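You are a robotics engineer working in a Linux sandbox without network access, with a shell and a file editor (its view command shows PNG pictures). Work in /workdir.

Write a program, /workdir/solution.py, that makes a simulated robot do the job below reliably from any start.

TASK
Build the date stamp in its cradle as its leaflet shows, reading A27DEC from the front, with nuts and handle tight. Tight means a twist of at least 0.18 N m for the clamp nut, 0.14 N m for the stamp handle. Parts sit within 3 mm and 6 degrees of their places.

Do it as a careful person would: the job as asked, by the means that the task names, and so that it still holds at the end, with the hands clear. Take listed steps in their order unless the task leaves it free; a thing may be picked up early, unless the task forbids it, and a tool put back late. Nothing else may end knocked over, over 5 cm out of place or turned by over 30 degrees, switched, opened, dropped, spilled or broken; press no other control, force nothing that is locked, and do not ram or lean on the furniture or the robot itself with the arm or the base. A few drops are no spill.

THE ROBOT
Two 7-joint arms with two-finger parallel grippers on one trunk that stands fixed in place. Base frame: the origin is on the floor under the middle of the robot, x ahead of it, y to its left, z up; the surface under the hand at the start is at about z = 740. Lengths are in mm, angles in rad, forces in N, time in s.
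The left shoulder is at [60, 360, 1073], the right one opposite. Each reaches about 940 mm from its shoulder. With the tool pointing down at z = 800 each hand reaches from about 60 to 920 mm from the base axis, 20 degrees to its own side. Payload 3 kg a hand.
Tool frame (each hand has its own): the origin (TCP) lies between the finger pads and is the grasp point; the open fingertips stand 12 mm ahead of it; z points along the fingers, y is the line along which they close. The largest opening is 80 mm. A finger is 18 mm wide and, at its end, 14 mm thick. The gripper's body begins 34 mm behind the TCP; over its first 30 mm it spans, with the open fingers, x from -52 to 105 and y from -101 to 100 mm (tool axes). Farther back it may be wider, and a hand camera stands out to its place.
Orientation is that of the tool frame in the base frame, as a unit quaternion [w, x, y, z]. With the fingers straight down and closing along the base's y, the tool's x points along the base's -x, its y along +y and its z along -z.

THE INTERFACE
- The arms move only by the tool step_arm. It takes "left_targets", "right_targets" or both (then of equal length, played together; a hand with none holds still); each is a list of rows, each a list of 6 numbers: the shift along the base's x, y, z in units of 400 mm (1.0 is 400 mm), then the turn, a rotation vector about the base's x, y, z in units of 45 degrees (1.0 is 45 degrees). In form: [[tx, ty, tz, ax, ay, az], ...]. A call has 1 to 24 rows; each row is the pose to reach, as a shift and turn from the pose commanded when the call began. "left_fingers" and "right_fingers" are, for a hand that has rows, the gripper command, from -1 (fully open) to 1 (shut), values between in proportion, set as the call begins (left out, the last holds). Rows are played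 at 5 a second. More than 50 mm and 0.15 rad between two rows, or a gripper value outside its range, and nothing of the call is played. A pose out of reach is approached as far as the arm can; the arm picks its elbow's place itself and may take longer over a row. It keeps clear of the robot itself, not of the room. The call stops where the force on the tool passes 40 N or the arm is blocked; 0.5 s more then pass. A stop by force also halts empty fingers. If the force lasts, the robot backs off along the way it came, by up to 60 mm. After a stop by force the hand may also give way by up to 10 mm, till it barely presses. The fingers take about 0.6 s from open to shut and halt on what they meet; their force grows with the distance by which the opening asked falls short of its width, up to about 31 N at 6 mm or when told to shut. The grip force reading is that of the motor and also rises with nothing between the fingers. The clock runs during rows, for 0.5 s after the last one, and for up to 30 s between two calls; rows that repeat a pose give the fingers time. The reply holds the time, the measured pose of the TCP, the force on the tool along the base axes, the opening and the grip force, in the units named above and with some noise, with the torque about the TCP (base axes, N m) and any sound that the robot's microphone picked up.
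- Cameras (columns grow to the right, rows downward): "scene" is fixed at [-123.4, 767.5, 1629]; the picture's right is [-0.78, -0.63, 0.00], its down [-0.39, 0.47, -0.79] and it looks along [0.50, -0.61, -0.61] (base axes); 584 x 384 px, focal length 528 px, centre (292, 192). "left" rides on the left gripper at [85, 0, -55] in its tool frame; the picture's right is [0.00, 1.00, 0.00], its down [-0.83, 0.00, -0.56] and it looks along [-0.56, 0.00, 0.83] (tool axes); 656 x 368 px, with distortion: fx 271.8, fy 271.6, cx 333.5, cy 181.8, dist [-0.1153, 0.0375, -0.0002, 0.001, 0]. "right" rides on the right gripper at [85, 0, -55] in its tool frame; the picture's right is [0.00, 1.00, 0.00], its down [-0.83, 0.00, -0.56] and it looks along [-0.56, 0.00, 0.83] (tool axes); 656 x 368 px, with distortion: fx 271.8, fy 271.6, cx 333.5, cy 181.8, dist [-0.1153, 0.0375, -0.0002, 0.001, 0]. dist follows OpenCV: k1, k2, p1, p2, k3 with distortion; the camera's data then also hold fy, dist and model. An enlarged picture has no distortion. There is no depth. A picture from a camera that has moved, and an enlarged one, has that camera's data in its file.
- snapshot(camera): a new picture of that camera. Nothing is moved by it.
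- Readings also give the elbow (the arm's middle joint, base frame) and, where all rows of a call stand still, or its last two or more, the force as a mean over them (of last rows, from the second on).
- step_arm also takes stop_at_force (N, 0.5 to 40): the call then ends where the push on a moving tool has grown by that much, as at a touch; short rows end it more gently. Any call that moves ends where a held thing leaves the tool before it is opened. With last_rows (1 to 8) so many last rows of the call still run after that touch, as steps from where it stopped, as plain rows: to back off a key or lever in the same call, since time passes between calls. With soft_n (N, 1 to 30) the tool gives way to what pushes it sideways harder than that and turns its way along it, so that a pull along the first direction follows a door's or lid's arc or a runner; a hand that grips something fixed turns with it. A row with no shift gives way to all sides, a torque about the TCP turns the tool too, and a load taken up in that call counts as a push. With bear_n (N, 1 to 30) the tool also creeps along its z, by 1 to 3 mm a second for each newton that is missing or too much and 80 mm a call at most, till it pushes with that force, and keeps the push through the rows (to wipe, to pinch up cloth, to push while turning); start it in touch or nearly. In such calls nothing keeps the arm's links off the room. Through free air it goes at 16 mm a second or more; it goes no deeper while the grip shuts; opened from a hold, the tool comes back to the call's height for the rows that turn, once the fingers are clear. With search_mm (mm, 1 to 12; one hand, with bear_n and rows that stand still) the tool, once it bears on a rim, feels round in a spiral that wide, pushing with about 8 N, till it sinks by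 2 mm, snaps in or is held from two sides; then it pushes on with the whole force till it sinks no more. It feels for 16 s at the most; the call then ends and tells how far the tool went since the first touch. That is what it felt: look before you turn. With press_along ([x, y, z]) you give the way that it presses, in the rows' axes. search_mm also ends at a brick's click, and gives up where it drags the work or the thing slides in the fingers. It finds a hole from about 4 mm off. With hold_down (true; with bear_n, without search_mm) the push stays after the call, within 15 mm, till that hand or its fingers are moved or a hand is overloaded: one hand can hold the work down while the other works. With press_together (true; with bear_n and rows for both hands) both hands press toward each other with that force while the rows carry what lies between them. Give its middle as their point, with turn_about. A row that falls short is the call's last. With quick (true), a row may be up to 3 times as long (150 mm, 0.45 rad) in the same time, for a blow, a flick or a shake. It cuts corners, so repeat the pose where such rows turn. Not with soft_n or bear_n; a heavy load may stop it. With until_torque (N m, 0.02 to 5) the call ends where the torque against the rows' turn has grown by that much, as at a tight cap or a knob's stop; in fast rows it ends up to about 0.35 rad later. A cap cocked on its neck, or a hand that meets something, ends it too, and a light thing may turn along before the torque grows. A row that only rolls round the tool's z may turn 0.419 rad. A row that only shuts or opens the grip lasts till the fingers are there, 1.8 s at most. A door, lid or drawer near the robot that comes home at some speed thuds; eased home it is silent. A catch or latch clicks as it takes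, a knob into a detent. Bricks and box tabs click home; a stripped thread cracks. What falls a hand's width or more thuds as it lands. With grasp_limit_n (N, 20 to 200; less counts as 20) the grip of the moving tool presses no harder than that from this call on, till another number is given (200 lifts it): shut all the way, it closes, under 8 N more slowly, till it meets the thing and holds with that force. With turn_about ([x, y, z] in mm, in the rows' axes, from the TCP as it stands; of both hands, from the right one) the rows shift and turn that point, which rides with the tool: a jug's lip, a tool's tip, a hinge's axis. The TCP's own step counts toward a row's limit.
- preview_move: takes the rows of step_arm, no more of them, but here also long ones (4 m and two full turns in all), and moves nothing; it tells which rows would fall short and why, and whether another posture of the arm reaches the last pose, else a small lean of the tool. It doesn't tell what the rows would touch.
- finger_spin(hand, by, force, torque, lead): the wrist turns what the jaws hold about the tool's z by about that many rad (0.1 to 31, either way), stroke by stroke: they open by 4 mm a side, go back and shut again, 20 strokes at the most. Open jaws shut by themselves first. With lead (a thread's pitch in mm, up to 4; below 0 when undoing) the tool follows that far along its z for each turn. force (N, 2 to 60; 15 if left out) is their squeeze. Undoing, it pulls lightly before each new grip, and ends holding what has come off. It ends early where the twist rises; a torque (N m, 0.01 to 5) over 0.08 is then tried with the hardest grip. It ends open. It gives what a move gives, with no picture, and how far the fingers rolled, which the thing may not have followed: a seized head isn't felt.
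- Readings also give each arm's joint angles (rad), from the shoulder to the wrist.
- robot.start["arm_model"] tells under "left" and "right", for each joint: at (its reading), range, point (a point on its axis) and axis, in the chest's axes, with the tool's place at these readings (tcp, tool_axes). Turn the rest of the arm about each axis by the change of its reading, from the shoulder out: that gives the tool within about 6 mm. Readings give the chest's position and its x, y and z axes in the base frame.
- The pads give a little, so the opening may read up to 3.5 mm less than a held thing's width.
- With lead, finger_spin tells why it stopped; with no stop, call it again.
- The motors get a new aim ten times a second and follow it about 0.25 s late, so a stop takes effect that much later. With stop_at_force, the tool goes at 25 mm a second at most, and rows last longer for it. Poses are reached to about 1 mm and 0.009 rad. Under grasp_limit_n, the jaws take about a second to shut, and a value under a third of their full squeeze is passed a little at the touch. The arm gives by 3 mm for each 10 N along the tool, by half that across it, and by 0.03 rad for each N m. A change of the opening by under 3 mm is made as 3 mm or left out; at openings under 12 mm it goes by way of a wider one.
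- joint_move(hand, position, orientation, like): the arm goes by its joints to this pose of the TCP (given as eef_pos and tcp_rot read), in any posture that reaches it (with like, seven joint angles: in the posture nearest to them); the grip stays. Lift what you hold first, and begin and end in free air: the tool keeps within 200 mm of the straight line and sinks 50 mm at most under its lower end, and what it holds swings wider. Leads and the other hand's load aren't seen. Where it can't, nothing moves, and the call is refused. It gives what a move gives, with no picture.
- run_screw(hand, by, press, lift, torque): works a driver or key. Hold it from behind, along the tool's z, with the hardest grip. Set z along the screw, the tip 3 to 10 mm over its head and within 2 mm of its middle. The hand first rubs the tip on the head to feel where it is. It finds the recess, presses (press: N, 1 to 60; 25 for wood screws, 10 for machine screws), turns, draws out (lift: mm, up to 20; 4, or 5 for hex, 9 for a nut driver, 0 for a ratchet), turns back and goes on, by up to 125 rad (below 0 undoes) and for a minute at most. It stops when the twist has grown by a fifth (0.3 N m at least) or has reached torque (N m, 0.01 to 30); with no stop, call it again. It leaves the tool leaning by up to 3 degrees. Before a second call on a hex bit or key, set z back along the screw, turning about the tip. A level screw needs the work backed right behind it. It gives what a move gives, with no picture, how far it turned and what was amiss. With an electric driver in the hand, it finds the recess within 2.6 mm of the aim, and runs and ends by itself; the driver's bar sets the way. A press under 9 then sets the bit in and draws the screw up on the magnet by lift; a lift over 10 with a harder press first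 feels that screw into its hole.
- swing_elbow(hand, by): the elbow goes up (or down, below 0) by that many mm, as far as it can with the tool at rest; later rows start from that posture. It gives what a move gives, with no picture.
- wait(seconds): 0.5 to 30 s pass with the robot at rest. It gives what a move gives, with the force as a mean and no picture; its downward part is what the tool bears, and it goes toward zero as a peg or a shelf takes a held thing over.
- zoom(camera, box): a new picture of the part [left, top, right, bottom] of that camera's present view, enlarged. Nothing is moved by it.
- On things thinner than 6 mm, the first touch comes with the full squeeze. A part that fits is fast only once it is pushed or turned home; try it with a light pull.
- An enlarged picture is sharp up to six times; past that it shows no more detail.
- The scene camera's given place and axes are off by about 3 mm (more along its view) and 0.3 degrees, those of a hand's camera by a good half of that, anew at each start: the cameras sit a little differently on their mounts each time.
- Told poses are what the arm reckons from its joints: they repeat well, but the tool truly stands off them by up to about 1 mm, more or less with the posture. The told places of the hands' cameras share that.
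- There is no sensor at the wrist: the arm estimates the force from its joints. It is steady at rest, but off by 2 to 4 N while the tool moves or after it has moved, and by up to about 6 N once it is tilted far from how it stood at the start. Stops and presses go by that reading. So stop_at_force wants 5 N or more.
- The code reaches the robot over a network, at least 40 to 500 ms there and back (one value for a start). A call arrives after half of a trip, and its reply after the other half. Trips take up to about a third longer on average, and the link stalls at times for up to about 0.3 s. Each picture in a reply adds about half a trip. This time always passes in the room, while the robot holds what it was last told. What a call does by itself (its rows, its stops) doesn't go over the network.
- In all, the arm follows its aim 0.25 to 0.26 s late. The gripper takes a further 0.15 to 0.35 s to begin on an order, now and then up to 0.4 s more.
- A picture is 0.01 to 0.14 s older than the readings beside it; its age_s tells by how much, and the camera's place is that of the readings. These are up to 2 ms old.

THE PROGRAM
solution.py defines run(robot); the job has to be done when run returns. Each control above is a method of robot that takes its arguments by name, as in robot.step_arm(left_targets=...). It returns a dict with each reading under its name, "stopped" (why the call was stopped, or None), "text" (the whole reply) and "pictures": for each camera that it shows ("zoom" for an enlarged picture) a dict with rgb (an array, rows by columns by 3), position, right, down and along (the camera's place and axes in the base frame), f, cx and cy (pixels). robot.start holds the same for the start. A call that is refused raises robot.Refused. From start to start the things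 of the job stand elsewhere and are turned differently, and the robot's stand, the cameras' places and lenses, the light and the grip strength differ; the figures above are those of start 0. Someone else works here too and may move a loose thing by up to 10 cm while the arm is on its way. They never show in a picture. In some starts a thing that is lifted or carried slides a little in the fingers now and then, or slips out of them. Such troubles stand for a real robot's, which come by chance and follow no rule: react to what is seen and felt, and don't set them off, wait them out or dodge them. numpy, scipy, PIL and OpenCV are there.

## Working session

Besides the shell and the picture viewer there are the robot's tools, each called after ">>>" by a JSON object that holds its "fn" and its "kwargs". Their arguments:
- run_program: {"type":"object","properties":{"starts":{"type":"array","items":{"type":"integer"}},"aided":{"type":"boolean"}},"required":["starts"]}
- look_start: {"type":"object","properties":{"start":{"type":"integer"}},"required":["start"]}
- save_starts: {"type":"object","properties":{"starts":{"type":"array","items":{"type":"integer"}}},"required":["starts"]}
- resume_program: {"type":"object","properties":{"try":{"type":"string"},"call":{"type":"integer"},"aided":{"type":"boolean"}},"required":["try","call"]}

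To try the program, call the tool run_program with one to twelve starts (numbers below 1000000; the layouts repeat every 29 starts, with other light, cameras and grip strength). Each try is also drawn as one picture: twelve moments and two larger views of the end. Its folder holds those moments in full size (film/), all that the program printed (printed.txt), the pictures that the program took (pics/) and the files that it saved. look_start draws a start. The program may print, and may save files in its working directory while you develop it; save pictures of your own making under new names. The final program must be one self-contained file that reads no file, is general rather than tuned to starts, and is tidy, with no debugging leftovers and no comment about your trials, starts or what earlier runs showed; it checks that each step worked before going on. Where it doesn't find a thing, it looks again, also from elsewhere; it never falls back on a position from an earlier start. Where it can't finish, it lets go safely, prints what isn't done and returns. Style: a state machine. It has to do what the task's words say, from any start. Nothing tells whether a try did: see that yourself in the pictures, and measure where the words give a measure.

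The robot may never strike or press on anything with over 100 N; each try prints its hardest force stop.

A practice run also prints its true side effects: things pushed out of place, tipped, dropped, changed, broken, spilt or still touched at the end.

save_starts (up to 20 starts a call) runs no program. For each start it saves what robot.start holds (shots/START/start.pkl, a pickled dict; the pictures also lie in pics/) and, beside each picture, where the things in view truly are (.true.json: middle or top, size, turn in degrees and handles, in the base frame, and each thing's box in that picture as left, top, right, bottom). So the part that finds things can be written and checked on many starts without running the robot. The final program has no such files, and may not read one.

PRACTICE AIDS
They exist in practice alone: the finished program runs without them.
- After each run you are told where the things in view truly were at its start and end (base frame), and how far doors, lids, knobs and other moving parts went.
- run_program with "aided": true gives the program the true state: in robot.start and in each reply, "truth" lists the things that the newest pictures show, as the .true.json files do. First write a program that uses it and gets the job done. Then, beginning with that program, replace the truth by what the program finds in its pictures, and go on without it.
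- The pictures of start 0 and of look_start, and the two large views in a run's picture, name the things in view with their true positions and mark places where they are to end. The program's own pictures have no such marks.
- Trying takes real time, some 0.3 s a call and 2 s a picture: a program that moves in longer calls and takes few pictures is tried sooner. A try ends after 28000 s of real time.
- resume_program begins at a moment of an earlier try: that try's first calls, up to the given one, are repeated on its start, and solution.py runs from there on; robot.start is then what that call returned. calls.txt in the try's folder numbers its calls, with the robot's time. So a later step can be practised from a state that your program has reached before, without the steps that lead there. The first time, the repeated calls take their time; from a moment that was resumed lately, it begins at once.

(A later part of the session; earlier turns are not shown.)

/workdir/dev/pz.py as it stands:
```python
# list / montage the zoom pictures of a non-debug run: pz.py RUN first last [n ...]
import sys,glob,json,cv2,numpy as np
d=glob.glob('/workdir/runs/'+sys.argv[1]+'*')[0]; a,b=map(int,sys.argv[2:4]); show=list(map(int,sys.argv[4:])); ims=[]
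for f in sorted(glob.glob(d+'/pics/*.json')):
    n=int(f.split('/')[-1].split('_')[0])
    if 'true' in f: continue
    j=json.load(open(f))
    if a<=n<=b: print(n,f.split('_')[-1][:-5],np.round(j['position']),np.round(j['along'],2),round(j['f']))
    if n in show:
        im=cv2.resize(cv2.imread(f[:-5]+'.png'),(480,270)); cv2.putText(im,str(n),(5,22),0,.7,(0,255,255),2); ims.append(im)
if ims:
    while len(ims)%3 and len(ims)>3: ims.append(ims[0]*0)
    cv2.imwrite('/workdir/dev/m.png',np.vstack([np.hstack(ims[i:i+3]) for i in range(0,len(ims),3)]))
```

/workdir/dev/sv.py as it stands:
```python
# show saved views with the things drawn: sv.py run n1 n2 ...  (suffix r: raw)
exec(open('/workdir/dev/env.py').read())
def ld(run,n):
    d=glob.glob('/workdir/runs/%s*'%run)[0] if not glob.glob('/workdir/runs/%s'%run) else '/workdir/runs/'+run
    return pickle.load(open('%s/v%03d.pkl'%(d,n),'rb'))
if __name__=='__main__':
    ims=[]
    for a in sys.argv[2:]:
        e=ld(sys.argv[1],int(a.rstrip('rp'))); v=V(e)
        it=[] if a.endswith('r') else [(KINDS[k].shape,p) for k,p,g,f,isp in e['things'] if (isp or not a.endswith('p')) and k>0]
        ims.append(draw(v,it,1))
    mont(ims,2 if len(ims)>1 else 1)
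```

```bash
cd /workdir && cat src/f_planning.py
```

```text
# ---------------------------------------------------------------------------
# Planning: which arm and which grip bring a part to its place, and by way of where
# ---------------------------------------------------------------------------

FINGER_GAP = 5.0   # between an open pad and the part, where there is room
LIFT = 40.0        # height of a carried part over the bare table
CLEARANCE = 12     # of the hand and its load over the things that they pass

# A line along which the fingers can close on a part: the height of its middle, its length,
# the turn that leads to it from the part's y, and the span of the hand's leans about it (degrees).
Hold = namedtuple('Hold', 'z width turn span gap cost', defaults=(0 * Z, 360, FINGER_GAP, 0))
Grip = namedtuple('Grip', 'pose width opening cost')     # pose: of the tool, in the part's frame
Carry = namedtuple('Carry', 'arm grip start end final')  # start, end: poses of the part

# The holds on each part, and how many turns about its z leave the part the same.
HOLDS = {
    'frame': ([Hold(8, 40), Hold(8, 16, 90 * X),
               Hold(12, 2 * SLOT_PITCH + 2.5, 90 * Z, gap=1.5, cost=1.5)], 2),
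    'type': ([Hold(20, 24), Hold(20, 16, 90 * Z), Hold(20, 24, 180 * Z), Hold(20, 16, 270 * Z),
              Hold(16, 32, 90 * X, cost=1), Hold(16, 32, -90 * X, cost=1)], 1),
    'cover': ([Hold(3, 36), Hold(3.5, 7, 90 * X), Hold(12.5, 6), Hold(12.5, 6, 90 * Z)], 2),
    'nut': ([Hold(12, 26), Hold(9, 18, 90 * X, 30, cost=1), Hold(9, 18, -90 * X, 30, cost=1)], 12),
    'handle': ([Hold(57, 33.5), Hold(36, 72, 90 * X, 10, gap=4, cost=1.5),
                Hold(36, 72, -90 * X, 10, gap=4, cost=1.5)], 24),
}

FROM_ABOVE = np.array([tool_pose((0, 0, 0), yaw * DEG, tilt * DEG) for yaw in range(0, 360, 30)
                       for tilt in (np.zeros(3), *ring(15, 0, 8), *ring(30, 0, 8))])


def gripper_points():
    """Points on the gripper's body, its camera and the wrist, in tool axes."""
    outline = [(-20, 75, -34), (20, 75, -34), (-18, 101, -41), (18, 101, -41), (-52, 55, -43),
               (85, 30, -39), (105, 45, -59)]
    body = skin(np.vstack([box((x,), (-y, y), (z, -110)) for x, y, z in outline]), 10)
    return np.vstack([body[body[:, 2] > -109], skin(lathe([(58, -100), (58, -270)], 12), 30)])


def finger_points(gap=FINGER_GAP):
    """Points on the space that the two fingers sweep as they close on a part of no width."""
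    one = np.vstack([skin(box((-9, 9), (0.1, 14 + gap), (-6, 12)), 3.2),
                     skin(np.vstack([box((-9, 9), (5, 16 + gap), (-6,)),
                                     box((-11.5, 11.5), (12, 28 + gap), (-30,))]), 7)])
    return np.vstack([one, one * [1, -1, 1]])


GRIPPER_POINTS, FINGER_POINTS = gripper_points(), finger_points()
FINGER_SIDES = np.sign(FINGER_POINTS[:, 1:2])


def hand_points(width, fingers=FINGER_POINTS):
    return np.vstack([GRIPPER_POINTS, fingers + np.sign(fingers) * Y * width / 2])


@functools.lru_cache(maxsize=None)
def grips_on(kind):
    """Every way to hold a part; it costs more the less the pads bear or the camera sees."""
    grips = []
    for z, width, line, span, gap, cost in HOLDS[kind.name][0]:
        pad = box(np.arange(-8, 9), (width / 2 - 0.8,), np.arange(-5.5, 11))
        hand = hand_points(width + 2, finger_points(gap - 1))
        for lean, depth in itertools.product(range(0, span, 10), range(0, 17, 2)):
            pose = shift(0, 0, z) @ turn(line * DEG) @ turn(Y * lean * DEG) @ raised(DOWN, depth)
            area = (kind.shape.clearance(apply(pose, pad)) < 0).sum()
            if area > min(60, 3 * width) and kind.shape.clearance(apply(pose, hand)).min() > 0.9:
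                end_on = kind is HANDLE_KIND and pose[2, :3] @ unit(MOUNT[:3, 3]) > np.cos(22 * DEG)
                grips.append(Grip(pose, width, width + 2 * gap, cost + 40 / area + 0.5 * end_on))
    return grips


def axial_grip(kind):
    upright = [grip for grip in grips_on(kind) if grip.pose[2, 2] < -0.999 and grip.pose[2, 3] > 15]
    return min(upright, key=lambda grip: grip.cost)


class Relief:
    """Heights of the things on the table, on a 1 mm grid."""

    CORNER, SIZE = np.array([0, -804]), np.array([1300, 1608])

    def __init__(self, world, without=None, besides=()):
        self.world = world
        heights = np.full(self.SIZE, TABLE_Z, np.float32)
        for thing in (*world.things, *besides):
            if thing is not without:
                low, high = thing.corners.min(0).astype(int), thing.corners.max(0) + 1
                floor = np.mgrid[low[0]:high[0], low[1]:high[1], TABLE_Z:TABLE_Z + 1]
                floor = floor.reshape(3, -1).T
                eye = apply(inverse(thing.pose), thing.centre * [1, 1, 0] + 5e5 * Z)
                tops = 5e5 - thing.shape.cast(eye, unit(apply(inverse(thing.pose), floor) - eye))[0]
                cells = self.cells(floor)
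                heights.flat[cells] = np.maximum(heights.flat[cells], tops)
        self.widened = {0: heights}

    def cells(self, points):
        x, y = (np.clip(np.int32(points[..., k] + (0.5 - self.CORNER[k])), 0, self.SIZE[k] - 1)
                for k in (0, 1))
        return x * self.SIZE[1] + y

    def headroom(self, points, margin):
        """How far a set of points is above whatever lies within a margin of it."""
        if margin not in self.widened:
            self.widened[margin] = ndimage.maximum_filter(self.widened[0], 2 * margin + 1)
        return (points[..., 2] - self.widened[margin].ravel()[self.cells(points)]).min(-1)

    def crowding(self, tools, widths, slack=0):
        """How near the hand comes to things at tool poses; infinite where it would touch."""
        spread = widths[:, None, None] / 2 * tools[:, None, :3, 1]
        fingers = apply_each(tools, FINGER_POINTS) + FINGER_SIDES * spread
        body = apply_each(tools, GRIPPER_POINTS)
        wrist = tools[:, :3, 3] - TOOL_LENGTH * tools[:, :3, 2]
        from_walls = np.minimum(self.from_walls(wrist) - 100, self.from_walls(body).min(-1))
        return (0.1 * ramp(self.headroom(fingers, 0 if slack else 1) + slack, 3, 0.5)
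                + 0.4 * ramp(self.headroom(body, 6 - slack) + slack, 15, 3)
                + 0.3 * (self.headroom(fingers, 4) < -slack) + 0.3 * (self.headroom(body, 16) < 0)
                + 0.5 * ramp(from_walls + slack, 40, 0))

    def from_walls(self, points):
        """Distance from the table's sides and back, beyond which the room may be in the way."""
        (_, right), (back, left) = self.world.table
        x, y = points[..., 0], points[..., 1]
        return np.min([y - right, left - y, back - x], axis=0)

    def free_spots(self):
        """Places on the table; first the roomy ones near the middle of the robot's reach."""
        heights = ndimage.maximum_filter(self.widened[0], 3)[::3, ::3]
        x, y = 3 * np.indices(heights.shape) + self.CORNER[:, None, None]
        spots = np.dstack([x, y, heights])
        bare = (heights == TABLE_Z) & (self.world.inland(spots) > 0)
        room = 3 * cv2.distanceTransform(np.uint8(bare), cv2.DIST_L2, 3)
        worth = (np.minimum(room, 80) + 0.5 * np.minimum(self.world.inland(spots), 120)
                 - 0.1 * abs(y) - 0.2 * np.maximum(abs(x - 560) - 80, 0))
        usable = (room > 30) & (self.from_walls(spots) > 160) & (x % 12 == 0) & (y % 12 == 0)
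        return spots[usable][np.argsort(-worth[usable])]


class Planner:
    def __init__(self, world, arms):
        self.world, self.arms = world, arms
        self.random = np.random.default_rng(0)
        self.whim = 0.0   # size of a random cost, so that a retry goes another way
        self.bumps = []   # tool poses at which the fingers have met something

    def efforts(self, relief, tools, widths, slack=0):
        """Cost of tool poses, for each arm along the last axis."""
        shape = tools.shape[:-2]
        tools, widths = tools.reshape(-1, 4, 4), np.broadcast_to(widths, shape).ravel()
        tilt, cant = np.arccos(np.clip(-tools[:, 2, 2], -1, 1)), abs(tools[:, 2, 1])
        costs = 0.4 * (tilt + ramp(tilt / DEG, 45, 62 + slack) + ramp(cant, 0, 0.55))
        bumped = sum((norm(((tools - bump) @ [0, 0, 10, 1])[:, :2], axis=1) < 4)
                     & (abs(tools[:, :3, 1] @ bump[:3, 1]) > 0.9) for bump in self.bumps)
        costs += 4 * ramp(bumped, 0, 1.5)
        costs = costs[:, None] + self.whim * self.random.random((len(tools), len(self.arms)))
        left = np.flatnonzero(costs[:, 0] < np.inf)
        for k, arm in enumerate(self.arms):
            elbow_room = relief.from_walls(arm.elbow(tools[left]))
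            costs[left, k] += (0.7 * arm.strain(tools[left], 2 * slack)
                               + 0.4 * ramp(elbow_room + slack, 140, 90))
        left = np.flatnonzero(costs.min(1) < np.inf)
        for some in np.array_split(left, len(left) // 200 + 1):
            costs[some] += relief.crowding(tools[some], widths[some], slack)[:, None]
        return costs.reshape(*shape, -1)

    def holding(self, relief, kind, poses, grips, slack=0):
        """Cost by pose, grip and arm of holding a part, and the turn about its z that is best."""
        angles = np.linspace(0, 2 * np.pi, HOLDS[kind.name][1], endpoint=False)
        held = np.array([[turn(Z * angle) @ grip.pose for grip in grips] for angle in angles])
        widths = [grip.width for grip in grips]
        costs = np.array([self.efforts(relief, pose @ held, widths, slack) for pose in poses])
        return costs.min(1), angles[costs.argmin(1)]

    def stopovers(self, relief, part, grip):
        """Poses on the table at which a part can be set down and taken anew, with their costs."""
        kind, tilt = part.kind, np.arccos(np.clip(part.pose[2, 2], -1, 1)) / DEG
        ways = [(np.eye(4), 1.0)]
        if grip:   # however it has turned in the fingers, an upright hand can put it down
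            tilt = max(tilt, norm(tilt_of(grip.pose)) / DEG)
            ways.append((raised(kind.laid(attitude(DOWN @ inverse(grip.pose))), 2), 5.0))
        if tilt > 45:
            ways += [(rest @ turn(Z * angle * DEG), 1.0) for rest in kind.rests[1:]
                     if rest[2, 2] > -0.5 or tilt > 135
                     for angle in range(0, 360 // HOLDS[kind.name][1], 180)]
            if kind.name in ('type', 'nut'):
                ways += [(kind.laid(turn(Y * side * tip * DEG)), 1.6) for side in (-1, 1)
                         for tip in (11, 112) if tip < tilt - 30]
            elif kind is not HANDLE_KIND:   # left leaning, it falls flat
                ways.append((kind.laid(turn(X * 58 * DEG)), 1.0))
        ways = [(turn(Z * yaw * DEG) @ way, cost) for way, cost in ways
                for yaw in range(0, 360 // (HOLDS[kind.name][1] if way[2, 2] == 1 else 1), 45)]
        points, taken = skin(kind.shape.bounds(), 12), set()
        for spot in relief.free_spots():
            if len(taken) < 7 and all(norm(spot - other) > 110 for other in taken):
                for way, cost in ways:
                    placed = spot + apply(way, points)
                    sunk = placed[:, 2].min() - TABLE_Z - 0.5
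                    brink = ramp(self.world.inland(placed).min(), 110, 20)
                    if relief.headroom(placed, 12) > sunk and brink < np.inf:
                        taken.add(tuple(spot))
                        cramped = relief.headroom(placed, 30) < sunk
                        yield shift(spot) @ way, cost + 1.5 * brink + 0.4 * cramped

    def hemmed_in(self, part, later):
        """Whether things that are to come later would make a part much harder to take."""
        now, then = (self.holding(Relief(self.world, part, besides), part.kind, [part.pose],
                                  grips_on(part.kind))[0].min() for besides in ((), later))
        return then > now + 0.4

    def carry(self, part, goal, held=None):
        """The first of the carries that bring a part to its goal, or else to stand free.

        held is the arm and the grip that have it already, if any do.
        """
        relief = Relief(self.world, part)
        ends = [] if goal is None else [(goal, 0.0)]
        cost, carry = self.cheapest(relief, part, ends, True, held)
        if cost > 1.5:
            ends += self.stopovers(relief, part, held and held[1])
            cost, carry = self.cheapest(relief, part, ends, goal is not None, held)
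        return carry if carry or goal is None else self.carry(part, None, held)

    def cheapest(self, relief, part, ends, to_goal, held):
        """Cost and first carry of the best way over (pose, toll) pairs; the goal comes first."""
        def placing(costs, grips):
            costs = costs.copy()
            if to_goal:
                costs[0] += np.array([[self.awkwardness(kind, grip)] for grip in grips])
            return costs

        if not ends:
            return np.inf, None
        kind, grips = part.kind, grips_on(part.kind)
        poses, tolls = map(np.array, zip(*ends))
        costs, turns = self.holding(relief, kind, [*poses, part.pose], grips)
        take, put = costs + [[grip.cost] for grip in grips], placing(costs[:-1], grips)
        arrived = np.arange(len(poses)) == 0 if to_goal else poses[:, 2, 2] > 0.5
        to_go = tolls + np.where(arrived, 0, 50 if held else np.inf)
        for _ in range(3):
            onward = (put + to_go[:, None, None]).min(0)
            to_go = np.minimum(to_go, tolls + (take[:-1] + onward).min((1, 2)))
        first, first_turns = take[-1], turns[-1]
        if held:
            grips = [held[1]]
            costs, turns = self.holding(relief, kind, poses, grips, slack=2)
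            put = placing(costs, grips)
            first = np.array([[0 if arm is held[0] else np.inf for arm in self.arms]])
            first_turns = np.zeros(first.shape)
        total = first + put + to_go[:, None, None]
        end, grip, arm = np.unravel_index(total.argmin(), total.shape)
        if total.min() == np.inf:
            return np.inf, None
        carry = Carry(self.arms[arm], grips[grip], part.pose @ turn(Z * first_turns[grip, arm]),
                      poses[end] @ turn(Z * turns[end, grip, arm]), to_goal and end == 0)
        return total.min(), carry

    @staticmethod
    def awkwardness(kind, grip):
        """Cost of fitting a part with a grip; what is screwed on must be held along its axis."""
        lean = norm(tilt_of(grip.pose)) / DEG
        if kind.name in ('nut', 'handle'):
            return 0 if lean < 2.5 and norm(inverse(grip.pose)[:2, 3]) < 1.5 else np.inf
        return ramp(lean, 0, 33) + ramp(abs(grip.pose[0, 3]), 15, 40)

    def low_way(self, part, arm, grip, target):
        """Stages of a carry that keep low and inland, so that a fall does the least harm."""
        relief = Relief(self.world, part)
        load = apply(inverse(grip.pose), part.shape.points)
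        points = np.vstack([hand_points(grip.width), load])
        straight = np.array([arm.tool, *arm.path([target], step=50, angle=0.5)[:-1]])
        arch = np.sin(np.pi * np.linspace(0, 1, len(straight)) ** 2)
        sway = int(20 * norm(straight[:, :2, 2], axis=1).max())   # a tilted hand strays on the way
        best, least = None, np.inf
        for bow in (np.zeros(3), *ring(30, 0, 8), *ring(60, 0, 8)):
            way = straight.copy()
            way[:, :3, 3] += np.outer(arch, bow)
            stages = apply_each(way, points)
            swept = np.linspace(stages[:-1], stages[1:], 9)
            lacking = CLEARANCE + sway - relief.headroom(swept, 9 + sway // 2).min(0)
            fall = apply_each(way, load)[..., 2].min(1) - TABLE_Z
            rise = np.max([np.r_[0, lacking], np.r_[lacking, 0], LIFT - fall], axis=0)
            way[:, 2, 3] += rise
            risk = ((fall + rise) / np.clip(self.world.inland(way[:, :3, 3]), 20, 200)) ** 2
            effort = self.efforts(relief, way, grip.width, slack=2)[:, self.arms.index(arm)]
            cost = np.mean(risk + 0.03 * np.minimum(effort, 30)) + 1e-4 * norm(bow)
            if cost < least and relief.from_walls(swept).min() > 0:
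                best, least = way, cost
        return best

    def drag(self, part):
        """An arm, a pose with its shut fingers on a part, and a shift that draws that clear."""
        relief, points = Relief(self.world, part), apply(part.pose, part.shape.points)

        def hindrance(pull):
            rubs = sum((relief.headroom(points + share * pull, margin) < -3) * (1 if margin else 3)
                       for share in (0.25, 0.5, 0.75, 1) for margin in (0, 6, 12, 18, 30))
            brink = ramp(self.world.inland(points + pull).min(), 110, 20)
            rolls = (part.kind.symmetry > 2) * norm(np.cross(pull, part.pose[:3, 2]))
            return rubs + brink + 0.5 * rolls + self.random.random()

        pulls = ring(45, 0, 16)
        top = part.centre - Z * Relief(self.world).headroom(part.centre[None], 4)
        tools = shift(top) @ FROM_ABOVE @ shift(0, 0, -14)
        ways = np.array([[shift(share * pull) @ tools for share in (0, 0.5, 1)] for pull in pulls])
        costs = self.efforts(relief, ways, -2 * FINGER_GAP).sum(1)
        costs += np.reshape([hindrance(pull) for pull in pulls], (-1, 1, 1))
        way, best, arm = np.unravel_index(costs.argmin(), costs.shape)
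        return (self.arms[arm], tools[best], pulls[way]) if costs.min() < np.inf else None

    def viewpoint(self, spot, distance, favoured, earlier):
        """An arm and a tool pose that give a clear view of a spot, away from earlier eyes."""
        aim = shift(-apply(MOUNT, (0, -0.12 * distance, distance)))
        tools, relief = shift(spot) @ FROM_ABOVE @ aim, Relief(self.world)
        eyes = (tools @ MOUNT)[:, :3, 3]
        sights = unit(eyes - spot)
        lines = spot + sights[:, None] * np.arange(40, distance, 4)[:, None]
        costs = (0.5 * (relief.headroom(lines, 16) < 0) + 0.1 * sights[:, 0]
                 + (np.arccos(sights[:, 2]) / (30 * DEG) - 1) ** 2)
        for eye in earlier:
            costs += 0.7 * np.maximum(1 - norm(eyes - eye, axis=1) / (0.7 * distance), 0)
        costs = (costs[:, None] + self.efforts(relief, shift(0, 0, -20) @ tools, WIDEST)
                 + [0 if arm is favoured else 0.15 for arm in self.arms])
        best, arm = np.unravel_index(costs.argmin(), costs.shape)
        return (self.arms[arm], tools[best]) if costs.min() < np.inf else None
```

```bash
cd /workdir && python3 dev/pz.py 042_start134 440 503 503 504 512 513 518 525 569 613 836 | cut -c1-80; cat src/e_world.py
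```

```text
443 zoom [561. -23. 864.] [-0.4  -0.4  -0.83] 286
448 zoom [561. -23. 848.] [-0.4  -0.4  -0.82] 248
453 zoom [636.  11. 886.] [ 0.01 -0.57 -0.82] 248
454 zoom [636.  11. 886.] [ 0.01 -0.57 -0.82] 258
460 zoom [636.  10. 912.] [ 0.   -0.56 -0.83] 289
461 zoom [636.  10. 911.] [ 0.   -0.56 -0.83] 1511
470 zoom [ 654. -228.  877.] [ 0.69  0.29 -0.67] 315
471 zoom [ 654. -228.  878.] [ 0.69  0.29 -0.67] 694
476 zoom [ 642. -189.  875.] [ 0.76  0.   -0.65] 315
477 zoom [ 642. -189.  876.] [ 0.76  0.   -0.65] 828
483 zoom [ 718. -324.  846.] [ 0.28  0.84 -0.47] 315
484 zoom [ 718. -324.  846.] [ 0.28  0.84 -0.47] 728
496 zoom [ 766. -290.  901.] [-0.33  0.43 -0.84] 315
497 zoom [ 766. -290.  901.] [-0.33  0.43 -0.84] 689
503 zoom [ 657. -298.  886.] [ 0.49  0.49 -0.73] 315
# ---------------------------------------------------------------------------
# What lies on the table, and how it is found in pictures
# ---------------------------------------------------------------------------

class Kind:
    """A sort of thing: its shape, how many there are and the ways that it can lie."""

    def __init__(self, name, shape, colour, count=1, tips=(), symmetry=2):
        self.name, self.shape, self.colour = name, shape, colour
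        self.count, self.symmetry = count, symmetry
        self.rests = [self.laid(turn(tip * DEG)) for tip in (np.zeros(3), *tips)]
        self.solid = np.vstack([points for points, paint in shape.pieces if paint != 'vague'])
        self.centre = (self.solid.min(0) + self.solid.max(0)) / 2
        self.least_shown = 0.4 if shape is LEAFLET else 0.8
        self.radius = norm(self.solid - self.centre, axis=1).max()

    def laid(self, lying):
        """The pose in which it touches z = 0 in some attitude, its middle over the origin."""
        centre = apply(lying, Z * self.shape.middle[2])
        return shift(*-centre[:2], -apply(lying, self.shape.corners)[:, 2].min()) @ lying

    def attitudes(self):
        """Every way that it can lie, at every yaw that looks different."""
        for rest in self.rests:
            span = 2 * np.pi / (self.symmetry if abs(rest[2, 2]) > 0.99 else 1)
            count = int(span * min(self.radius, 80) / 5) + 1
            for yaw in np.linspace(0, span, count, endpoint=False):
                yield turn(Z * yaw) @ rest


LEAFLET_KIND = Kind('leaflet', LEAFLET, 'print', symmetry=1)
CRADLE_KIND = Kind('cradle', CRADLE, 'green')
FRAME_KIND = Kind('frame', FRAME, 'white', tips=[90 * X])
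COVER_KIND = Kind('cover', COVER, 'clear')
NUT_KIND = Kind('nut', NUT, 'black', 2, [50 * Y, 90 * Y, 180 * Y], symmetry=12)
HANDLE_KIND = Kind('handle', HANDLE, 'red', 1, [83.7 * Y, 180 * Y], symmetry=12)
TYPE_KINDS = {colour: Kind('type', shape, colour, sum(c == colour for c, _ in GLYPHS.values()),
                           [90 * Y, 90 * X, 180 * Y]) for colour, shape in TYPES.items()}
PART_KINDS = [FRAME_KIND, HANDLE_KIND, *TYPE_KINDS.values(), NUT_KIND, COVER_KIND]
KINDS = [LEAFLET_KIND, CRADLE_KIND, *[Kind('holder', shape, 'wood') for shape in HOLDERS],
         Kind('rest', REST, 'wood'), *PART_KINDS]


class Thing:
    def __init__(self, kind, pose, score=0.0):
        self.kind, self.shape, self.pose, self.score = kind, kind.shape, pose, score
        self.glyph, self.legibility = None, 0.0
        self.fixed = kind in (LEAFLET_KIND, CRADLE_KIND)
        self.may_lean = kind is COVER_KIND
        self.stuck = False   # no way to take it was found at the last look

    @property
    def centre(self):
        return apply(self.pose, self.kind.centre)

    @property
    def corners(self):
        return apply(self.pose, self.shape.corners)

    def surroundings(self, margin):
        return apply(self.pose, self.shape.bounds(margin))

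    def settle(self, eye):
        """Slide it along the line of sight onto the table, if it is nearly there."""
        gap = self.corners[:, 2].min() - TABLE_Z
        if gap < 3.5:
            sight = eye - self.centre
            self.pose = shift(-gap / sight[2] * sight) @ self.pose

    def coverage(self, view, paint):
        """How much of its silhouette shows its colour."""
        own = self.shape.colours[view.draw(self.shape, self.pose)] == self.kind.colour
        return paint[self.kind.colour][own].sum() / max(own.sum(), 1)

    def read_glyph(self, view):
        """Read a type's character, and turn its pose so that the character is upright."""
        xs, ys = np.linspace(-6.75, 6.75, 28), np.linspace(9.75, -9.75, 40)
        flat = np.dstack(np.meshgrid(xs, ys, [0]))
        poses = (self.pose, self.pose @ turn(Z * np.pi))
        faces = ((shift(0, 0, TYPE_HEIGHT), 1.0), (shift(0, -12, 24.7) @ turn(X * np.pi / 2), 0.64))
        self.glyph, self.legibility = None, 0.0
        for pose, (face, size) in itertools.product(poses, faces):
            face = pose @ face
            if unit(view.eye - face[:3, 3]) @ face[:3, 2] < 0.2:
                continue
            patch = sample(view.light, view.project(apply(face, flat * size))).sum(2)
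            patch = -patch if self.kind.colour == 'white' else patch
            for glyph, picture in GLYPH_PICTURES.items():
                match = cv2.matchTemplate(patch, picture[2:-2, 1:-1], cv2.TM_CCOEFF_NORMED).max()
                if GLYPHS[glyph][0] == self.kind.colour and match > max(self.legibility, 0.6):
                    self.glyph, self.legibility, self.pose = glyph, float(match), pose
        if self.pose[2, 2] < 0.5:   # on a lying type, the character is seen too slantwise to trust
            self.glyph = None


def table_tint(views):
    """The table's colour in one camera's views: the commonest among the bluer ones."""
    tints = np.vstack([view.tints[::6, ::6].reshape(-1, 3) for view in views])
    tint = np.median(tints[tints[:, 0] < np.percentile(tints[:, 0], 35)], axis=0)
    for _ in range(3):
        tint = np.median(tints[norm(tints[:, :2] - tint[:2], axis=1) < 0.1], axis=0)
    return tint


def proposals(kind, view, paint, spot, reach, floor):
    """Poses on a floor near a spot, each with how well it covers its colours; best first."""
    pitch = 1 + kind.radius / 40
    margin, half = int(reach / pitch), int((1.15 * kind.radius + 18) / pitch)
    height = view.eye[2] - spot[2]
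    above = Camera(shift(view.eye) @ DOWN, height / pitch, (0, 0), (2 * half + 1,) * 2)
    above.centre = half - above.project(spot)
    window = Camera(above.pose, above.f, above.centre + margin, above.size + 2 * margin)
    uv = view.project(window.on_level(window.grid(), spot[2]))
    colours = [colour for colour in paint if colour in kind.shape.colours]
    evidence = np.dstack([sample(paint[colour], uv, cv2.BORDER_CONSTANT) for colour in colours])
    owns = kind.shape.colours[:, None] == np.array(colours)
    found = []
    for lying in kind.attitudes():
        centre = apply(lying, kind.centre)
        level = floor + centre[2]
        pose = shift(above.on_level((half, half), level) - centre) @ lying
        drawn = above.draw(kind.shape, pose)
        inner = np.float32(owns[drawn])
        rim = cv2.dilate(inner.max(2), np.ones((7, 7))) * (drawn < 0)
        template = inner / max(inner.sum(), 1) - 0.6 * rim[..., None] / max(rim.sum(), 1)
        _, score, _, at = cv2.minMaxLoc(cv2.matchTemplate(evidence, template, cv2.TM_CCORR))
        found.append((score, shift(window.on_level(np.add(at, half), level) - centre) @ lying))
    return sorted(found, key=lambda proposal: -proposal[0])


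def likely_poses(kind, view, paint, spot, reach, floor=TABLE_Z):
    """The few clearly different poses that a patch of colour suggests."""
    found = proposals(kind, view, paint, spot, reach, floor)
    least = max(0.25 if kind is COVER_KIND else 0.42, found[0][0] - 0.12)
    if found[0][0] <= least:
        return []
    poses = [next(pose for _, pose in found if pose[2, 2] > 0.99)]
    for score, pose in found:
        if score > least and all(norm(turn_between(pose, other)) > 0.5 for other in poses):
            poses.append(pose)
    return poses[:6]


def bare_share(thing, views):
    """How much of an opaque thing's silhouettes shows bare table."""
    bare = [view.paint['table'][view.draw(thing.shape, thing.pose) >= 0] for view in views]
    return 0 if thing.kind is COVER_KIND else np.concatenate(bare + [[0]]).mean()


def best_fit(kind, guesses, views):
    """The thing that the views bear out best, starting from rough poses."""
    things = []
    for guess in guesses:
        slack = 1.2 + kind.radius / 40
        sight = np.r_[unit(views[0].eye - apply(guess, kind.centre)), 0, 0, 0]
        free = np.vstack([freedom((slack, slack, 0), (0, 0, 2 + 70 / kind.radius)), 3 * sight])
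        starts = [guess]
        if kind is COVER_KIND:
            free = np.vstack([free, 6 * sight, freedom((0, 0, 0), (8, 4, 0), guess)])
            starts = [moved(guess, 8 * sight) @ turn(X * roll * DEG) for roll in (0, -20, 20)]
            starts += [moved(guess, 16 * sight) @ turn(Y * pitch * DEG) for pitch in (-12, 12)]
            if len(views) > 1:
                starts += [moved(guess, 6 * sight) @ turn(X * roll * DEG) for roll in (-90, 90)]
        elif len(views) > 1:
            lever = -guess[:3, :3] @ kind.centre
            free = np.vstack([free, 4 * sight, freedom((0, 0, 0), (7, 7, 4), lever=lever)])
        for start in starts:
            thing = Thing(kind, *fit(kind.shape, start, views, free))
            if kind.name == 'type':
                thing.read_glyph(views[0])
            things.append(thing)
    return max(things, key=merit, default=None)


def fit_held(thing, tool, view, wariness):
    """Pose and support of a thing in the fingers.

    It may have sunk under its weight; any other move has to fit better by more than wariness.
    """
    pose, score = fit(thing.shape, thing.pose, [view], freedom((0, 0, 2.5)))
    found = [(score + wariness - 0.01, pose, score)]
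    for angle, play in ((0, 1), (0, 5), (-14, 5), (14, 5), (-28, 5), (28, 5)):
        start = tool @ turn(Y * angle * DEG) @ inverse(tool) @ thing.pose
        free = freedom((play, 0.4, play), np.multiply(play, (0.2, 1.5, 0.4)), tool,
                       start[:3, 3] - tool[:3, 3])
        pose, score = fit(thing.shape, start, [view], free)
        doubt = 0.01 * play + 0.1 * norm(turn_between(thing.pose, pose))
        found.append((score - doubt, pose, score))
    return max(found, key=lambda one: one[0])[1:]


def merit(thing):
    sunk = max(0, TABLE_Z - 2.5 - thing.corners[:, 2].min())
    return thing.score + 0.25 * thing.legibility + 0.07 * max(thing.pose[2, 2], 0) - 0.04 * sunk


class World:
    def __init__(self):
        self.things = []
        self.table = None
        self.mirages = []   # places at which a nearer look did not bear a find out

    def all_of(self, kind):
        return [thing for thing in self.things if thing.kind is kind]

    def map_table(self, views):
        """Find the table's edges from where its colour shows."""
        xs, ys = np.arange(200, 1200, 4), np.arange(-800, 800, 4)
        cells = np.dstack(np.meshgrid(xs, ys, [TABLE_Z]))
        bare = np.max([sample(view.paint['table'], view.project(cells), cv2.BORDER_CONSTANT)
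                       for view in views], axis=0)
        spans = [line[filled > 0.35 * filled.max()] for line, filled in
                 ((xs, bare.sum(0)), (ys, bare.sum(1)))]
        self.table = np.transpose([(span[0], span[-1]) for span in spans])

    def inland(self, points):
        """How far points lie inside the table's edge."""
        return np.minimum(points[..., :2] - self.table[0], self.table[1] - points[..., :2]).min(-1)

    def among(self, view, thing):
        """The view with everything opaque but this thing in the way."""
        return view.behind((other.shape, other.pose) for other in self.things
                           if other is not thing and other.kind is not COVER_KIND)

    def is_gone(self, thing, view):
        """Whether a view has a thing's place in plain sight, and its colour is not there."""
        if thing.fixed or thing.kind is COVER_KIND:
            return False
        if not self.among(view, thing).shows(apply(thing.pose, thing.shape.bounds(-2)), 12).all():
            return False
        return thing.coverage(view, view.paint) < 0.4

    def forget_gone(self, views):
        self.things = [thing for thing in self.things
                       if not any(self.is_gone(thing, view) for view in views)]

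    def study(self, views):
        """Forget what has gone from its place, and look on the table for whatever is missing."""
        self.forget_gone(views)
        if len(self.things) == sum(kind.count for kind in KINDS):
            return
        paints = [self.unexplained(view) for view in views]
        for kind in KINDS:
            if len(self.all_of(kind)) == kind.count:
                continue
            found = [(thing, view, paint, thing.coverage(view, paint))
                     for view, paint in zip(views, paints)
                     for thing in self.candidates(kind, view, paint)
                     if bare_share(thing, views) < (0.12 if kind is LEAFLET_KIND else 0.6)]
            found.sort(key=lambda one: -merit(one[0]) - 0.7 * one[3])
            for thing, view, paint, coverage in found:
                known = self.all_of(kind)
                if (len(known) < kind.count and thing.coverage(view, paint) > 0.7 * coverage
                        and all(norm(thing.centre - other.centre) > 15 for other in known)):
                    thing.settle(view.eye)
                    self.things.append(thing)
                    self.explain(thing, views, paints)

    def hunt(self, views):
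        """Look for missing parts in views of one place; they may lie or lean on other things."""
        self.forget_gone(views)
        frame = next(iter(self.all_of(FRAME_KIND)), None)
        paints = [self.unexplained(view, frame) for view in views]
        clear = [self.among(view, None) for view in views]
        for kind in PART_KINDS:
            if len(self.all_of(kind)) == kind.count:
                continue
            found = [best_fit(kind, [thing.pose], clear[k:] + clear[:k])
                     for k, (view, paint) in enumerate(zip(views, paints))
                     for floor in TABLE_Z + np.arange(0, 61, 12)
                     for thing in self.candidates(kind, view, paint, floor)]
            if frame and kind.name == 'type':   # in a slot it shows little but its character
                sunk = [best_fit(kind, [frame.pose @ shift(slot)], clear) for slot in SLOTS]
                found += [thing for thing in sunk if thing.glyph]
            found = [thing for thing in found if self.has_room(thing)]
            worths = [self.credit(thing, clear, paints) for thing in found]
            if max(worths, default=0) > (0.55 if kind is COVER_KIND else 0.78):
                self.things.append(found[np.argmax(worths)])
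                self.things[-1].may_lean = True

    def has_room(self, thing):
        points = apply(thing.pose, np.vstack([thing.shape.points, thing.kind.centre]))
        return all(other.shape.clearance(apply(inverse(other.pose), points)).min() > -4.5
                   and norm(other.centre - thing.centre) > 12 * (other.kind is thing.kind)
                   for other in self.things)

    def credit(self, thing, views, paints):
        """How far to believe a find, by its edges and its colour in the views that show it."""
        shares = [thing.coverage(view, paint) for view, paint in zip(views, paints)
                  if view.shows(thing.corners).mean() > 0.4]
        doubts = sum(norm(thing.centre - place) < 12 for place in self.mirages)
        return merit(thing) + 0.5 * np.mean(shares or [0]) - 0.15 * doubts

    def locate(self, thing, wide, closer):
        """Measure a thing afresh from nearby, however it may lie; False if it isn't there."""
        kind, floor = thing.kind, thing.corners[:, 2].min()
        if floor <= TABLE_Z + 10 or kind is COVER_KIND:
            floor = TABLE_Z
        guesses = likely_poses(kind, wide, self.unexplained(wide, thing), thing.centre, 15, floor)
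        found = best_fit(kind, [thing.pose] + guesses, [self.among(view, thing) for view in closer])
        if found.score < (0.5 if thing.may_lean and kind is not COVER_KIND else 0.35):
            self.mirages.append(thing.centre)
            return False
        thing.pose, thing.score, thing.glyph = found.pose, found.score, found.glyph
        return True

    def unexplained(self, view, but=None):
        """A view's colour masks without the room, the fingers and the known things but one."""
        inland = self.inland(view.on_level(view.grid()[::4, ::4], TABLE_Z))
        inland = cv2.resize(np.float32(inland), tuple(view.size))
        free = np.all([view.draw(*blocker) < 0 for blocker in view.blockers], axis=0)
        paint = {colour: mask * (free & (inland > 2)) for colour, mask in view.paint.items()}
        for thing in self.things:
            if thing is not but:
                self.explain(thing, [view], [paint])
        return paint

    @staticmethod
    def explain(thing, views, paints):
        """Rub out of the masks what a known thing accounts for."""
        for view, paint in zip(views, paints):
            covered = cv2.dilate(np.uint8(view.draw(thing.shape, thing.pose) >= 0), np.ones((5, 5)))
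            bears_others = thing.kind.colour in ('wood', 'green', 'clear')
            for colour in [thing.kind.colour] if bears_others else paint:
                paint[colour][covered > 0] = 0

    def bears(self, spot, reach):
        """Whether the table or some thing is near enough under a spot to hold a part there."""
        return spot[2] < TABLE_Z + reach or any(
            thing.shape.clearance(apply(inverse(thing.pose), spot[None]))[0] < reach
            for thing in self.things)

    def candidates(self, kind, view, paint, floor=TABLE_Z):
        """Things of a kind, lying at some height, that the patches of its colour may be."""
        scale = view.scale(view.on_level(view.size / 2, TABLE_Z))
        width = int(scale * np.clip(kind.radius / 4, 12, 40))
        patches = cv2.blur(np.float32(paint[kind.colour]), (width, width))
        for _ in range(kind.count + 4):
            _, fill, _, at = cv2.minMaxLoc(patches)
            if fill < 0.4:
                return
            spot = view.on_level(at, floor + 15)
            cv2.circle(patches, at, int(0.8 * kind.radius * view.scale(spot)), 0, -1)
            if not self.bears(spot, 22):
                continue
            poses = likely_poses(kind, view, paint, spot, 0.9 * kind.radius, floor)
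            guesses = [pose for pose in poses
                       if view.shows(apply(pose, kind.solid)).mean() > kind.least_shown]
            thing = best_fit(kind, guesses, [self.among(view, None)])
            if thing and thing.score > 0.3:
                patches[view.draw(thing.shape, thing.pose) >= 0] = 0
                yield thing
```

View /workdir/dev/m.png

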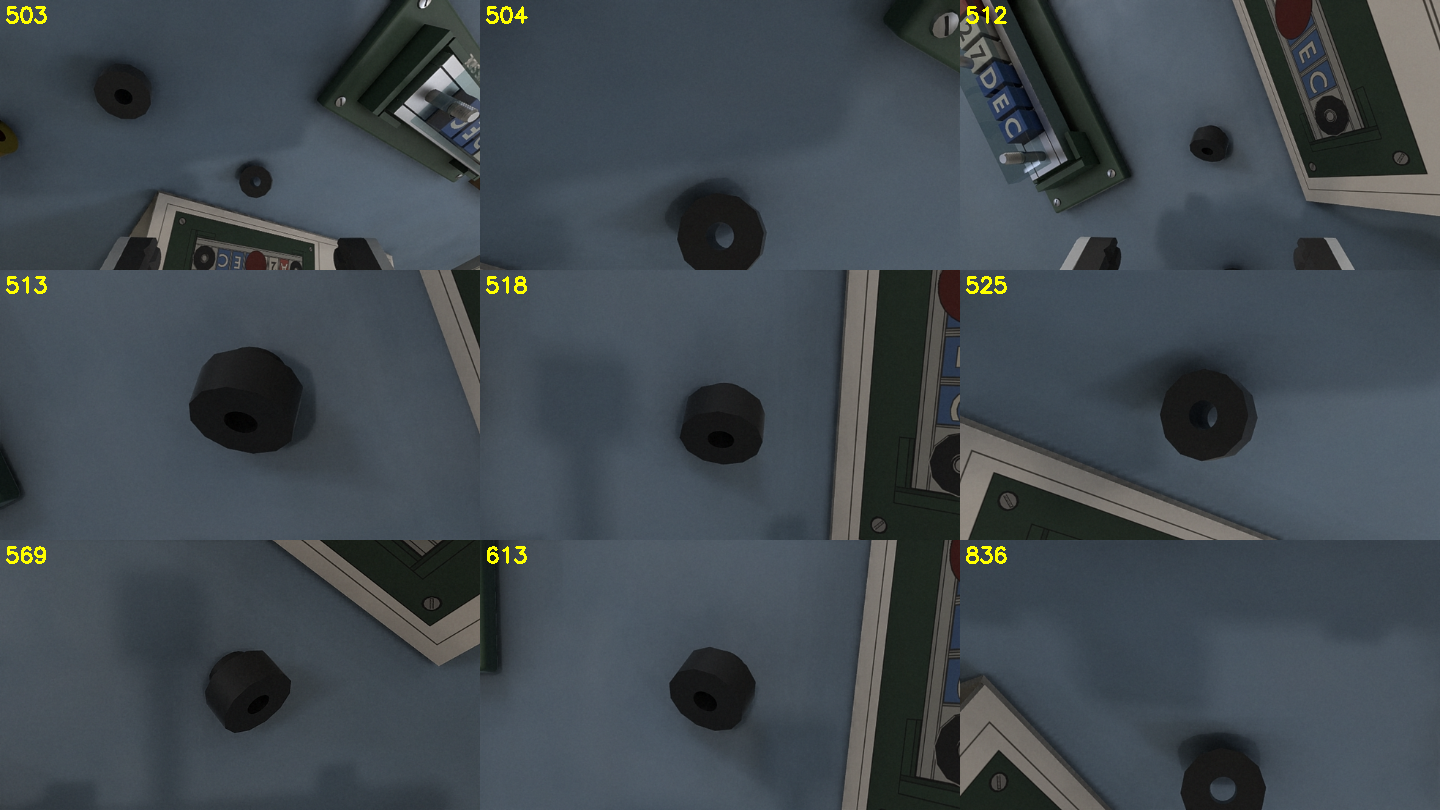

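```bash
cd /workdir && python3 dev/pz.py 042_start134 0 60 470 471 477 484 496 497 | cut -c1-80; cat dev/h1.py; cat dev/dbg.py; cat dev/pl4.py; awk '$1>=425 && $1<=475 {printf "%s:%s:%s ", $1,$2,$4}' runs/042_start134/calls.txt
```

```text
0 left [ 545.  238. 1132.] [ 0.56  0.   -0.83] 272
0 right [ 449. -310. 1084.] [ 0.56  0.   -0.83] 272
0 scene [  78.  603. 1480.] [ 0.46 -0.55 -0.69] 528
1 left [ 545.  238. 1132.] [ 0.56  0.   -0.83] 272
2 right [ 449. -310. 1084.] [ 0.56  0.   -0.83] 272
7 zoom [ 295.  371. 1154.] [ 0.56  0.   -0.83] 657
8 zoom [ 295.  371. 1154.] [ 0.56  0.   -0.83] 652
12 zoom [ 294. -368. 1155.] [ 0.56 -0.   -0.83] 657
13 zoom [ 294. -368. 1155.] [ 0.56 -0.   -0.83] 652
15 zoom [ 490.  360. 1140.] [ 0.23  0.   -0.97] 315
18 zoom [ 620.  361. 1141.] [ 0.48 -0.   -0.87] 315
20 zoom [ 619.  121. 1139.] [ 0.49  0.   -0.87] 315
23 zoom [ 491.  121. 1140.] [ 0.23 -0.   -0.97] 315
28 zoom [ 490. -360. 1140.] [ 0.23  0.01 -0.97] 315
30 zoom [ 620. -358. 1142.] [ 0.49 -0.01 -0.87] 315
33 zoom [ 619. -119. 1139.] [ 0.49  0.   -0.87] 315
35 zoom [ 489. -119. 1140.] [ 0.23  0.   -0.97] 315
45 zoom [526. -75. 960.] [ 0.57  0.01 -0.82] 315
46 zoom [526. -75. 960.] [ 0.57  0.01 -0.82] 487
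50 zoom [ 425. -189.  954.] [ 0.49 -0.28 -0.83] 315
51 zoom [ 425. -189.  954.] [ 0.49 -0.28 -0.83] 333
55 zoom [ 428. -226.  864.] [ 0.56 -0.09 -0.82] 256
__name__='x'
exec(open('dev/sv.py').read())
def wd(run,n):
    e=ld(run,n); w=World(); w.table=e['table']; w.things=[]
    for k,p,g,f,isp in e['things']:
        t=Thing(KINDS[k],p); t.glyph=g; t.fixed=f; w.things.append(t)
    return w
def W(run,n): e=ld(run,n); return V(e).sort_colours(e['tint'])
def trial(run,w,ns,c,name):
    t0=time.time(); n0=list(w.things); log=[]; cr=w.credit
    def credit(t,*a): r=cr(t,*a); log.append((r,t)); return r
    w.credit=credit; w.hunt([W(run,n) for n in ns[:3]]); new=[t for t in w.things if t not in n0]
    txt=''
    for t in new:
        txt+=' %s err %s tilt %d z %d sc %.2f cr %.2f'%(t.kind.name,c is not None and round(norm(t.centre-c),1),np.arccos(t.pose[2,2])/DEG,t.centre[2],t.score,max(r for r,x in log if x is t))
        if len(ns)>3 and norm(t.centre-c)<20: ok=w.locate(t,W(run,ns[5]),[V(ld(run,ns[4])),V(ld(run,ns[6]))]); txt+=' -> %s %.1f tilt %d %.2f %s'%(ok,norm(t.centre-c),np.arccos(min(1,t.pose[2,2]))/DEG,t.score,t.glyph)
    print(run[9:],name,txt,'| false %.2f'%max([r for r,x in log if all(norm(x.centre-t.centre)>15 for t in new)],default=0),'%.0fs'%(time.time()-t0),flush=True)
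    return new
for run in sys.argv[1:]:
    if run=='16': trial('031_start16',wd('031_start16',129),[129,132,136],np.array([735,47,812.]),'nut'); continue
    run='032_start'+run; got=[]
    for i,e in enumerate(pickle.load(open('runs/'+run+'/drops.pkl','rb'))):
        w=wd(run,e['n'][0])
        for t in got:
            o=next((x for x in w.things if x.kind is t.kind and x.pose[2,3]==600),None)
            if o: w.things[w.things.index(o)]=t
        got+=trial(run,w,e['n'],e.get('centre'),'%d %s'%(i,e['glyph'] or KINDS[e['kind']].name))
import pickle,time as _t,traceback as _tb
np.set_printoptions(suppress=True,precision=2,linewidth=200)
_K=np.array([1,1,1,57.3,57.3,57.3]); _F=open('trace.txt','w'); _N=[0]; _CL=[0]; _J=[None]; _TR={}
def _log(*a): print(*a,file=_F,flush=True)
def _desc(T): return np.r_[T[:3,3],heading(T[:3,0])/DEG,np.arccos(np.clip(T[2,2],-1,1))/DEG].round(1)
def _wrap(cls,name,after=None,before=None):
    f=getattr(cls,name)
    def g(self,*a,**k):
        b=before(self,*a,**k) if before else None
        r=f(self,*a,**k)
        if after: after(self,r,b,*a,**k)
        return r
    setattr(cls,name,g)
def _read(self,r,b,reply):
    _CL[0]=reply.get('clock',0)
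    ex=[l for l in reply.get('text','').split('\n') if l and not l.startswith(('left','right','chest','clock')) and 'stop_at_force' not in l and 'push on the tool' not in l]
    ex=[l for l in ex if not l.startswith(('stops so far','hardest press')) and 'as much as was asked' not in l and not l.startswith('joint')]
    el=reply.get(self.side+'_elbow'); gf=reply.get(self.side+'_grasp_force'); self.gf=gf
    if el[1]<-410 or abs(self.joints[2])>.6: _log('      ELBOW',self.side,el,self.joints,self.tool[:3,3])
    if ex and _CL[0]>0: _log('      R',' | '.join(ex)[:260],'open',self.opening)
_wrap(Arm,'read',_read)
def _zoom(self,frame):
    r=self.robot.zoom(camera=self.side, box=[int(v) for v in frame]); picture=r['pictures']['zoom']; j=_J[0]
    _N[0]+=1
    pickle.dump(dict(side=self.side,c=picture,tool=self.tool,mount=self.mount,opening=self.opening,tint=self.table_tint,truth=r.get('truth'),table=j and j.world.table,
        things=j and [(KINDS.index(t.kind),t.pose,t.glyph,t.fixed,t is j.part) for t in j.world.things]),open('v%03d.pkl'%_N[0],'wb'))
    return View(picture, self.tool @ self.mount, fingers_at(self.tool, self.opening))
Arm.zoom=_zoom
_fit=fit; _Q=[0]
def fit(shape,pose,views,free):
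    p,s=_fit(shape,pose,views,free)
    if not _Q[0]: _log('    v%d'%_N[0],next((k.name for k in KINDS if k.shape is shape),'?'),step_between(pose,p)*_K,round(s,2))
    return p,s
def _q(self,*a,**k): _Q[0]+=1; return list(self.things)
def _study(self,r,b,*a):
    _Q[0]-=1
    for t in b:
        if t not in self.things: _log('    v%d gone'%_N[0],t.kind.name,t.glyph,_desc(t.pose))
    for t in self.things:
        if t not in b: _log('    v%d new'%_N[0],t.kind.name,t.glyph,_desc(t.pose),round(t.score,2))
_wrap(World,'study',_study,_q)
_wrap(World,'hunt',_study,_q)
def _loc(self,r,b,t,*a): _Q[0]-=1; _log('    v%d locate'%_N[0],r,t.kind.name,t.glyph,_desc(t.pose),round(t.score,2))
_wrap(World,'locate',_loc,_q)
_wrap(Planner,'carry',lambda s,c,b,*a,**k:_log('    plan',c and (c.arm.side,c.grip.width,'lean',round(norm(tilt_of(c.grip.pose))/DEG,1),str(c.grip.pose[:3,3]),'tilts',[round(norm(tilt_of(p@c.grip.pose))/DEG) for p in(c.start,c.end)],str(_desc(c.end)),bool(c.final)),'%.0fs'%(_t.process_time()-b)),lambda *a,**k:_t.process_time())
_wrap(Job,'feel_to',lambda s,r,b,T:_log('    feel',step_between(T,s.arm.tool)*_K))
_wrap(Job,'seen_on',lambda s,r,b,seat,p:_log('    seat',seat.name,r,step_between(seat.pose,p.pose)[:3]))
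_fh=fit_held
def fit_held(t,tool,v,w):
    _Q[0]+=1; p,s=_fh(t,tool,v,w); _Q[0]-=1
    _log('    v%d held'%_N[0],t.kind.name,step_between(np.eye(4),inverse(tool)@p@inverse(t.pose)@tool)*_K,round(s,2)); return p,s
_wrap(Arm,'set_fingers',lambda s,r,b,o:o==0 and _log('    shut',s.opening,s.gf))
def _state(name):
    f=getattr(Job,name)
    def g(self):
        _J[0]=self
        if name!='choose': _log('%.0f'%_CL[0],name.upper(),self.step.verb,self.step.seat.name,self.arm.side,self.step.tries)
        try: return f(self)
        except Setback as e: _log('  !!',e,'open',self.arm.opening,_desc(self.arm.tool)); raise
        except Exception: _log(_tb.format_exc()); raise
    setattr(Job,name,g)
for _s in State: _state(_s.name.lower())

def _fk(a,q):
    m=a.robot.start['arm_model'][a.side]; T=np.eye(4)
    for q0,p,ax,qi in zip(m['at'],m['point'],m['axis'],q): T=T@shift(p)@turn(np.multiply(ax,qi-q0))@shift(np.negative(p))
    return apply(T,m['tcp'])
def _dev(s,r,q0,*a):
    j=_J[0]
    if j and j.grip:
        A,B,M=_fk(s,q0),_fk(s,s.joints),_fk(s,(q0+s.joints)/2); d=M-(A+B)/2; u=unit(B-A); d=d-u*(d@u)*(norm(B-A)>8)
        if norm(d)>3: _log('      DEV',d,round(norm(B-A)),s.joints-q0)
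_wrap(Arm,'by_joints',_dev,lambda s,*a:s.joints.copy())
_wrap(Planner,'low_way',lambda s,w,b,*a:_log('    way','NOWAY' if w is None else w[:,2,3].round()))
import sys; sys.argv=sys.argv[:1]
exec(open('dev/pl2.py').read())
w=true_world(6); P=Planner(w,fake_arms()); F=w.things[0].pose@shift(0,0,POCKET_Z); w.all_of(FRAME_KIND)[0].pose=F
for kind,goal,rest in ((TYPE_KINDS['blue'],shift(SLOTS[3]),1),(TYPE_KINDS['blue'],shift(SLOTS[3]),2)):
    n=Thing(kind,shift(560,110,740)@turn(Z*50*DEG)@kind.rests[rest]); w.things.append(n)
    r=P.carry(n,F@goal); out=[]
    if r.end[2,2]<.5: n.pose=r.end; r=P.carry(n,F@goal)
    for ang,d in ((0,(3,0,0)),(0,(0,0,4)),(8,(0,0,0)),(-8,(0,0,0)),(25,(0,0,2)),(-25,(0,0,2))):
        g=r.grip._replace(pose=r.grip.pose@inverse(shift(d)@turn(Y*ang*DEG))); n.pose=raised(r.end@r.grip.pose,25)@inverse(g.pose); t=time.time()
        c=P.carry(n,F@goal,(r.arm,g))
        out.append('NONE' if not c else '%d(tool %d) %.0fs'%(np.arccos(np.clip(c.end[2,2],-1,1))/DEG+.5,norm(tilt_of(c.end@g.pose))/DEG,time.time()-t))
    w.things.remove(n); print(kind.name,rest,'lean',round(norm(tilt_of(r.grip.pose))/DEG),out,flush=True)
425:758.1:step_arm 426:759.8:joint_move 427:762.2:step_arm 428:762.5:zoom 429:763.0:zoom 430:765.7:step_arm 431:767.8:joint_move 432:769.7:joint_move 433:772.1:step_arm 434:772.4:zoom 435:773.0:zoom 436:777.1:step_arm 437:778.9:joint_move 438:781.1:step_arm 439:783.8:step_arm 440:787.0:step_arm 441:788.8:step_arm 442:790.7:step_arm 443:792.5:joint_move 444:794.3:joint_move 445:796.1:joint_move 446:797.9:step_arm 447:798.2:zoom 448:799.6:zoom 449:801.4:step_arm 450:803.4:joint_move 451:805.3:joint_move 452:807.3:joint_move 453:809.1:step_arm 454:809.4:zoom 455:810.0:zoom 456:812.0:step_arm 457:813.8:joint_move 458:815.6:joint_move 459:817.4:joint_move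 460:819.2:joint_move 461:821.2:step_arm 462:821.5:zoom 463:822.0:zoom 464:835.3:step_arm 465:837.5:joint_move 466:839.1:step_arm 467:839.5:zoom 468:840.0:zoom 469:842.5:step_arm 470:844.3:joint_move 471:846.2:joint_move 472:848.1:joint_move 473:850.3:step_arm 474:850.7:zoom 475:851.2:zoom 
```

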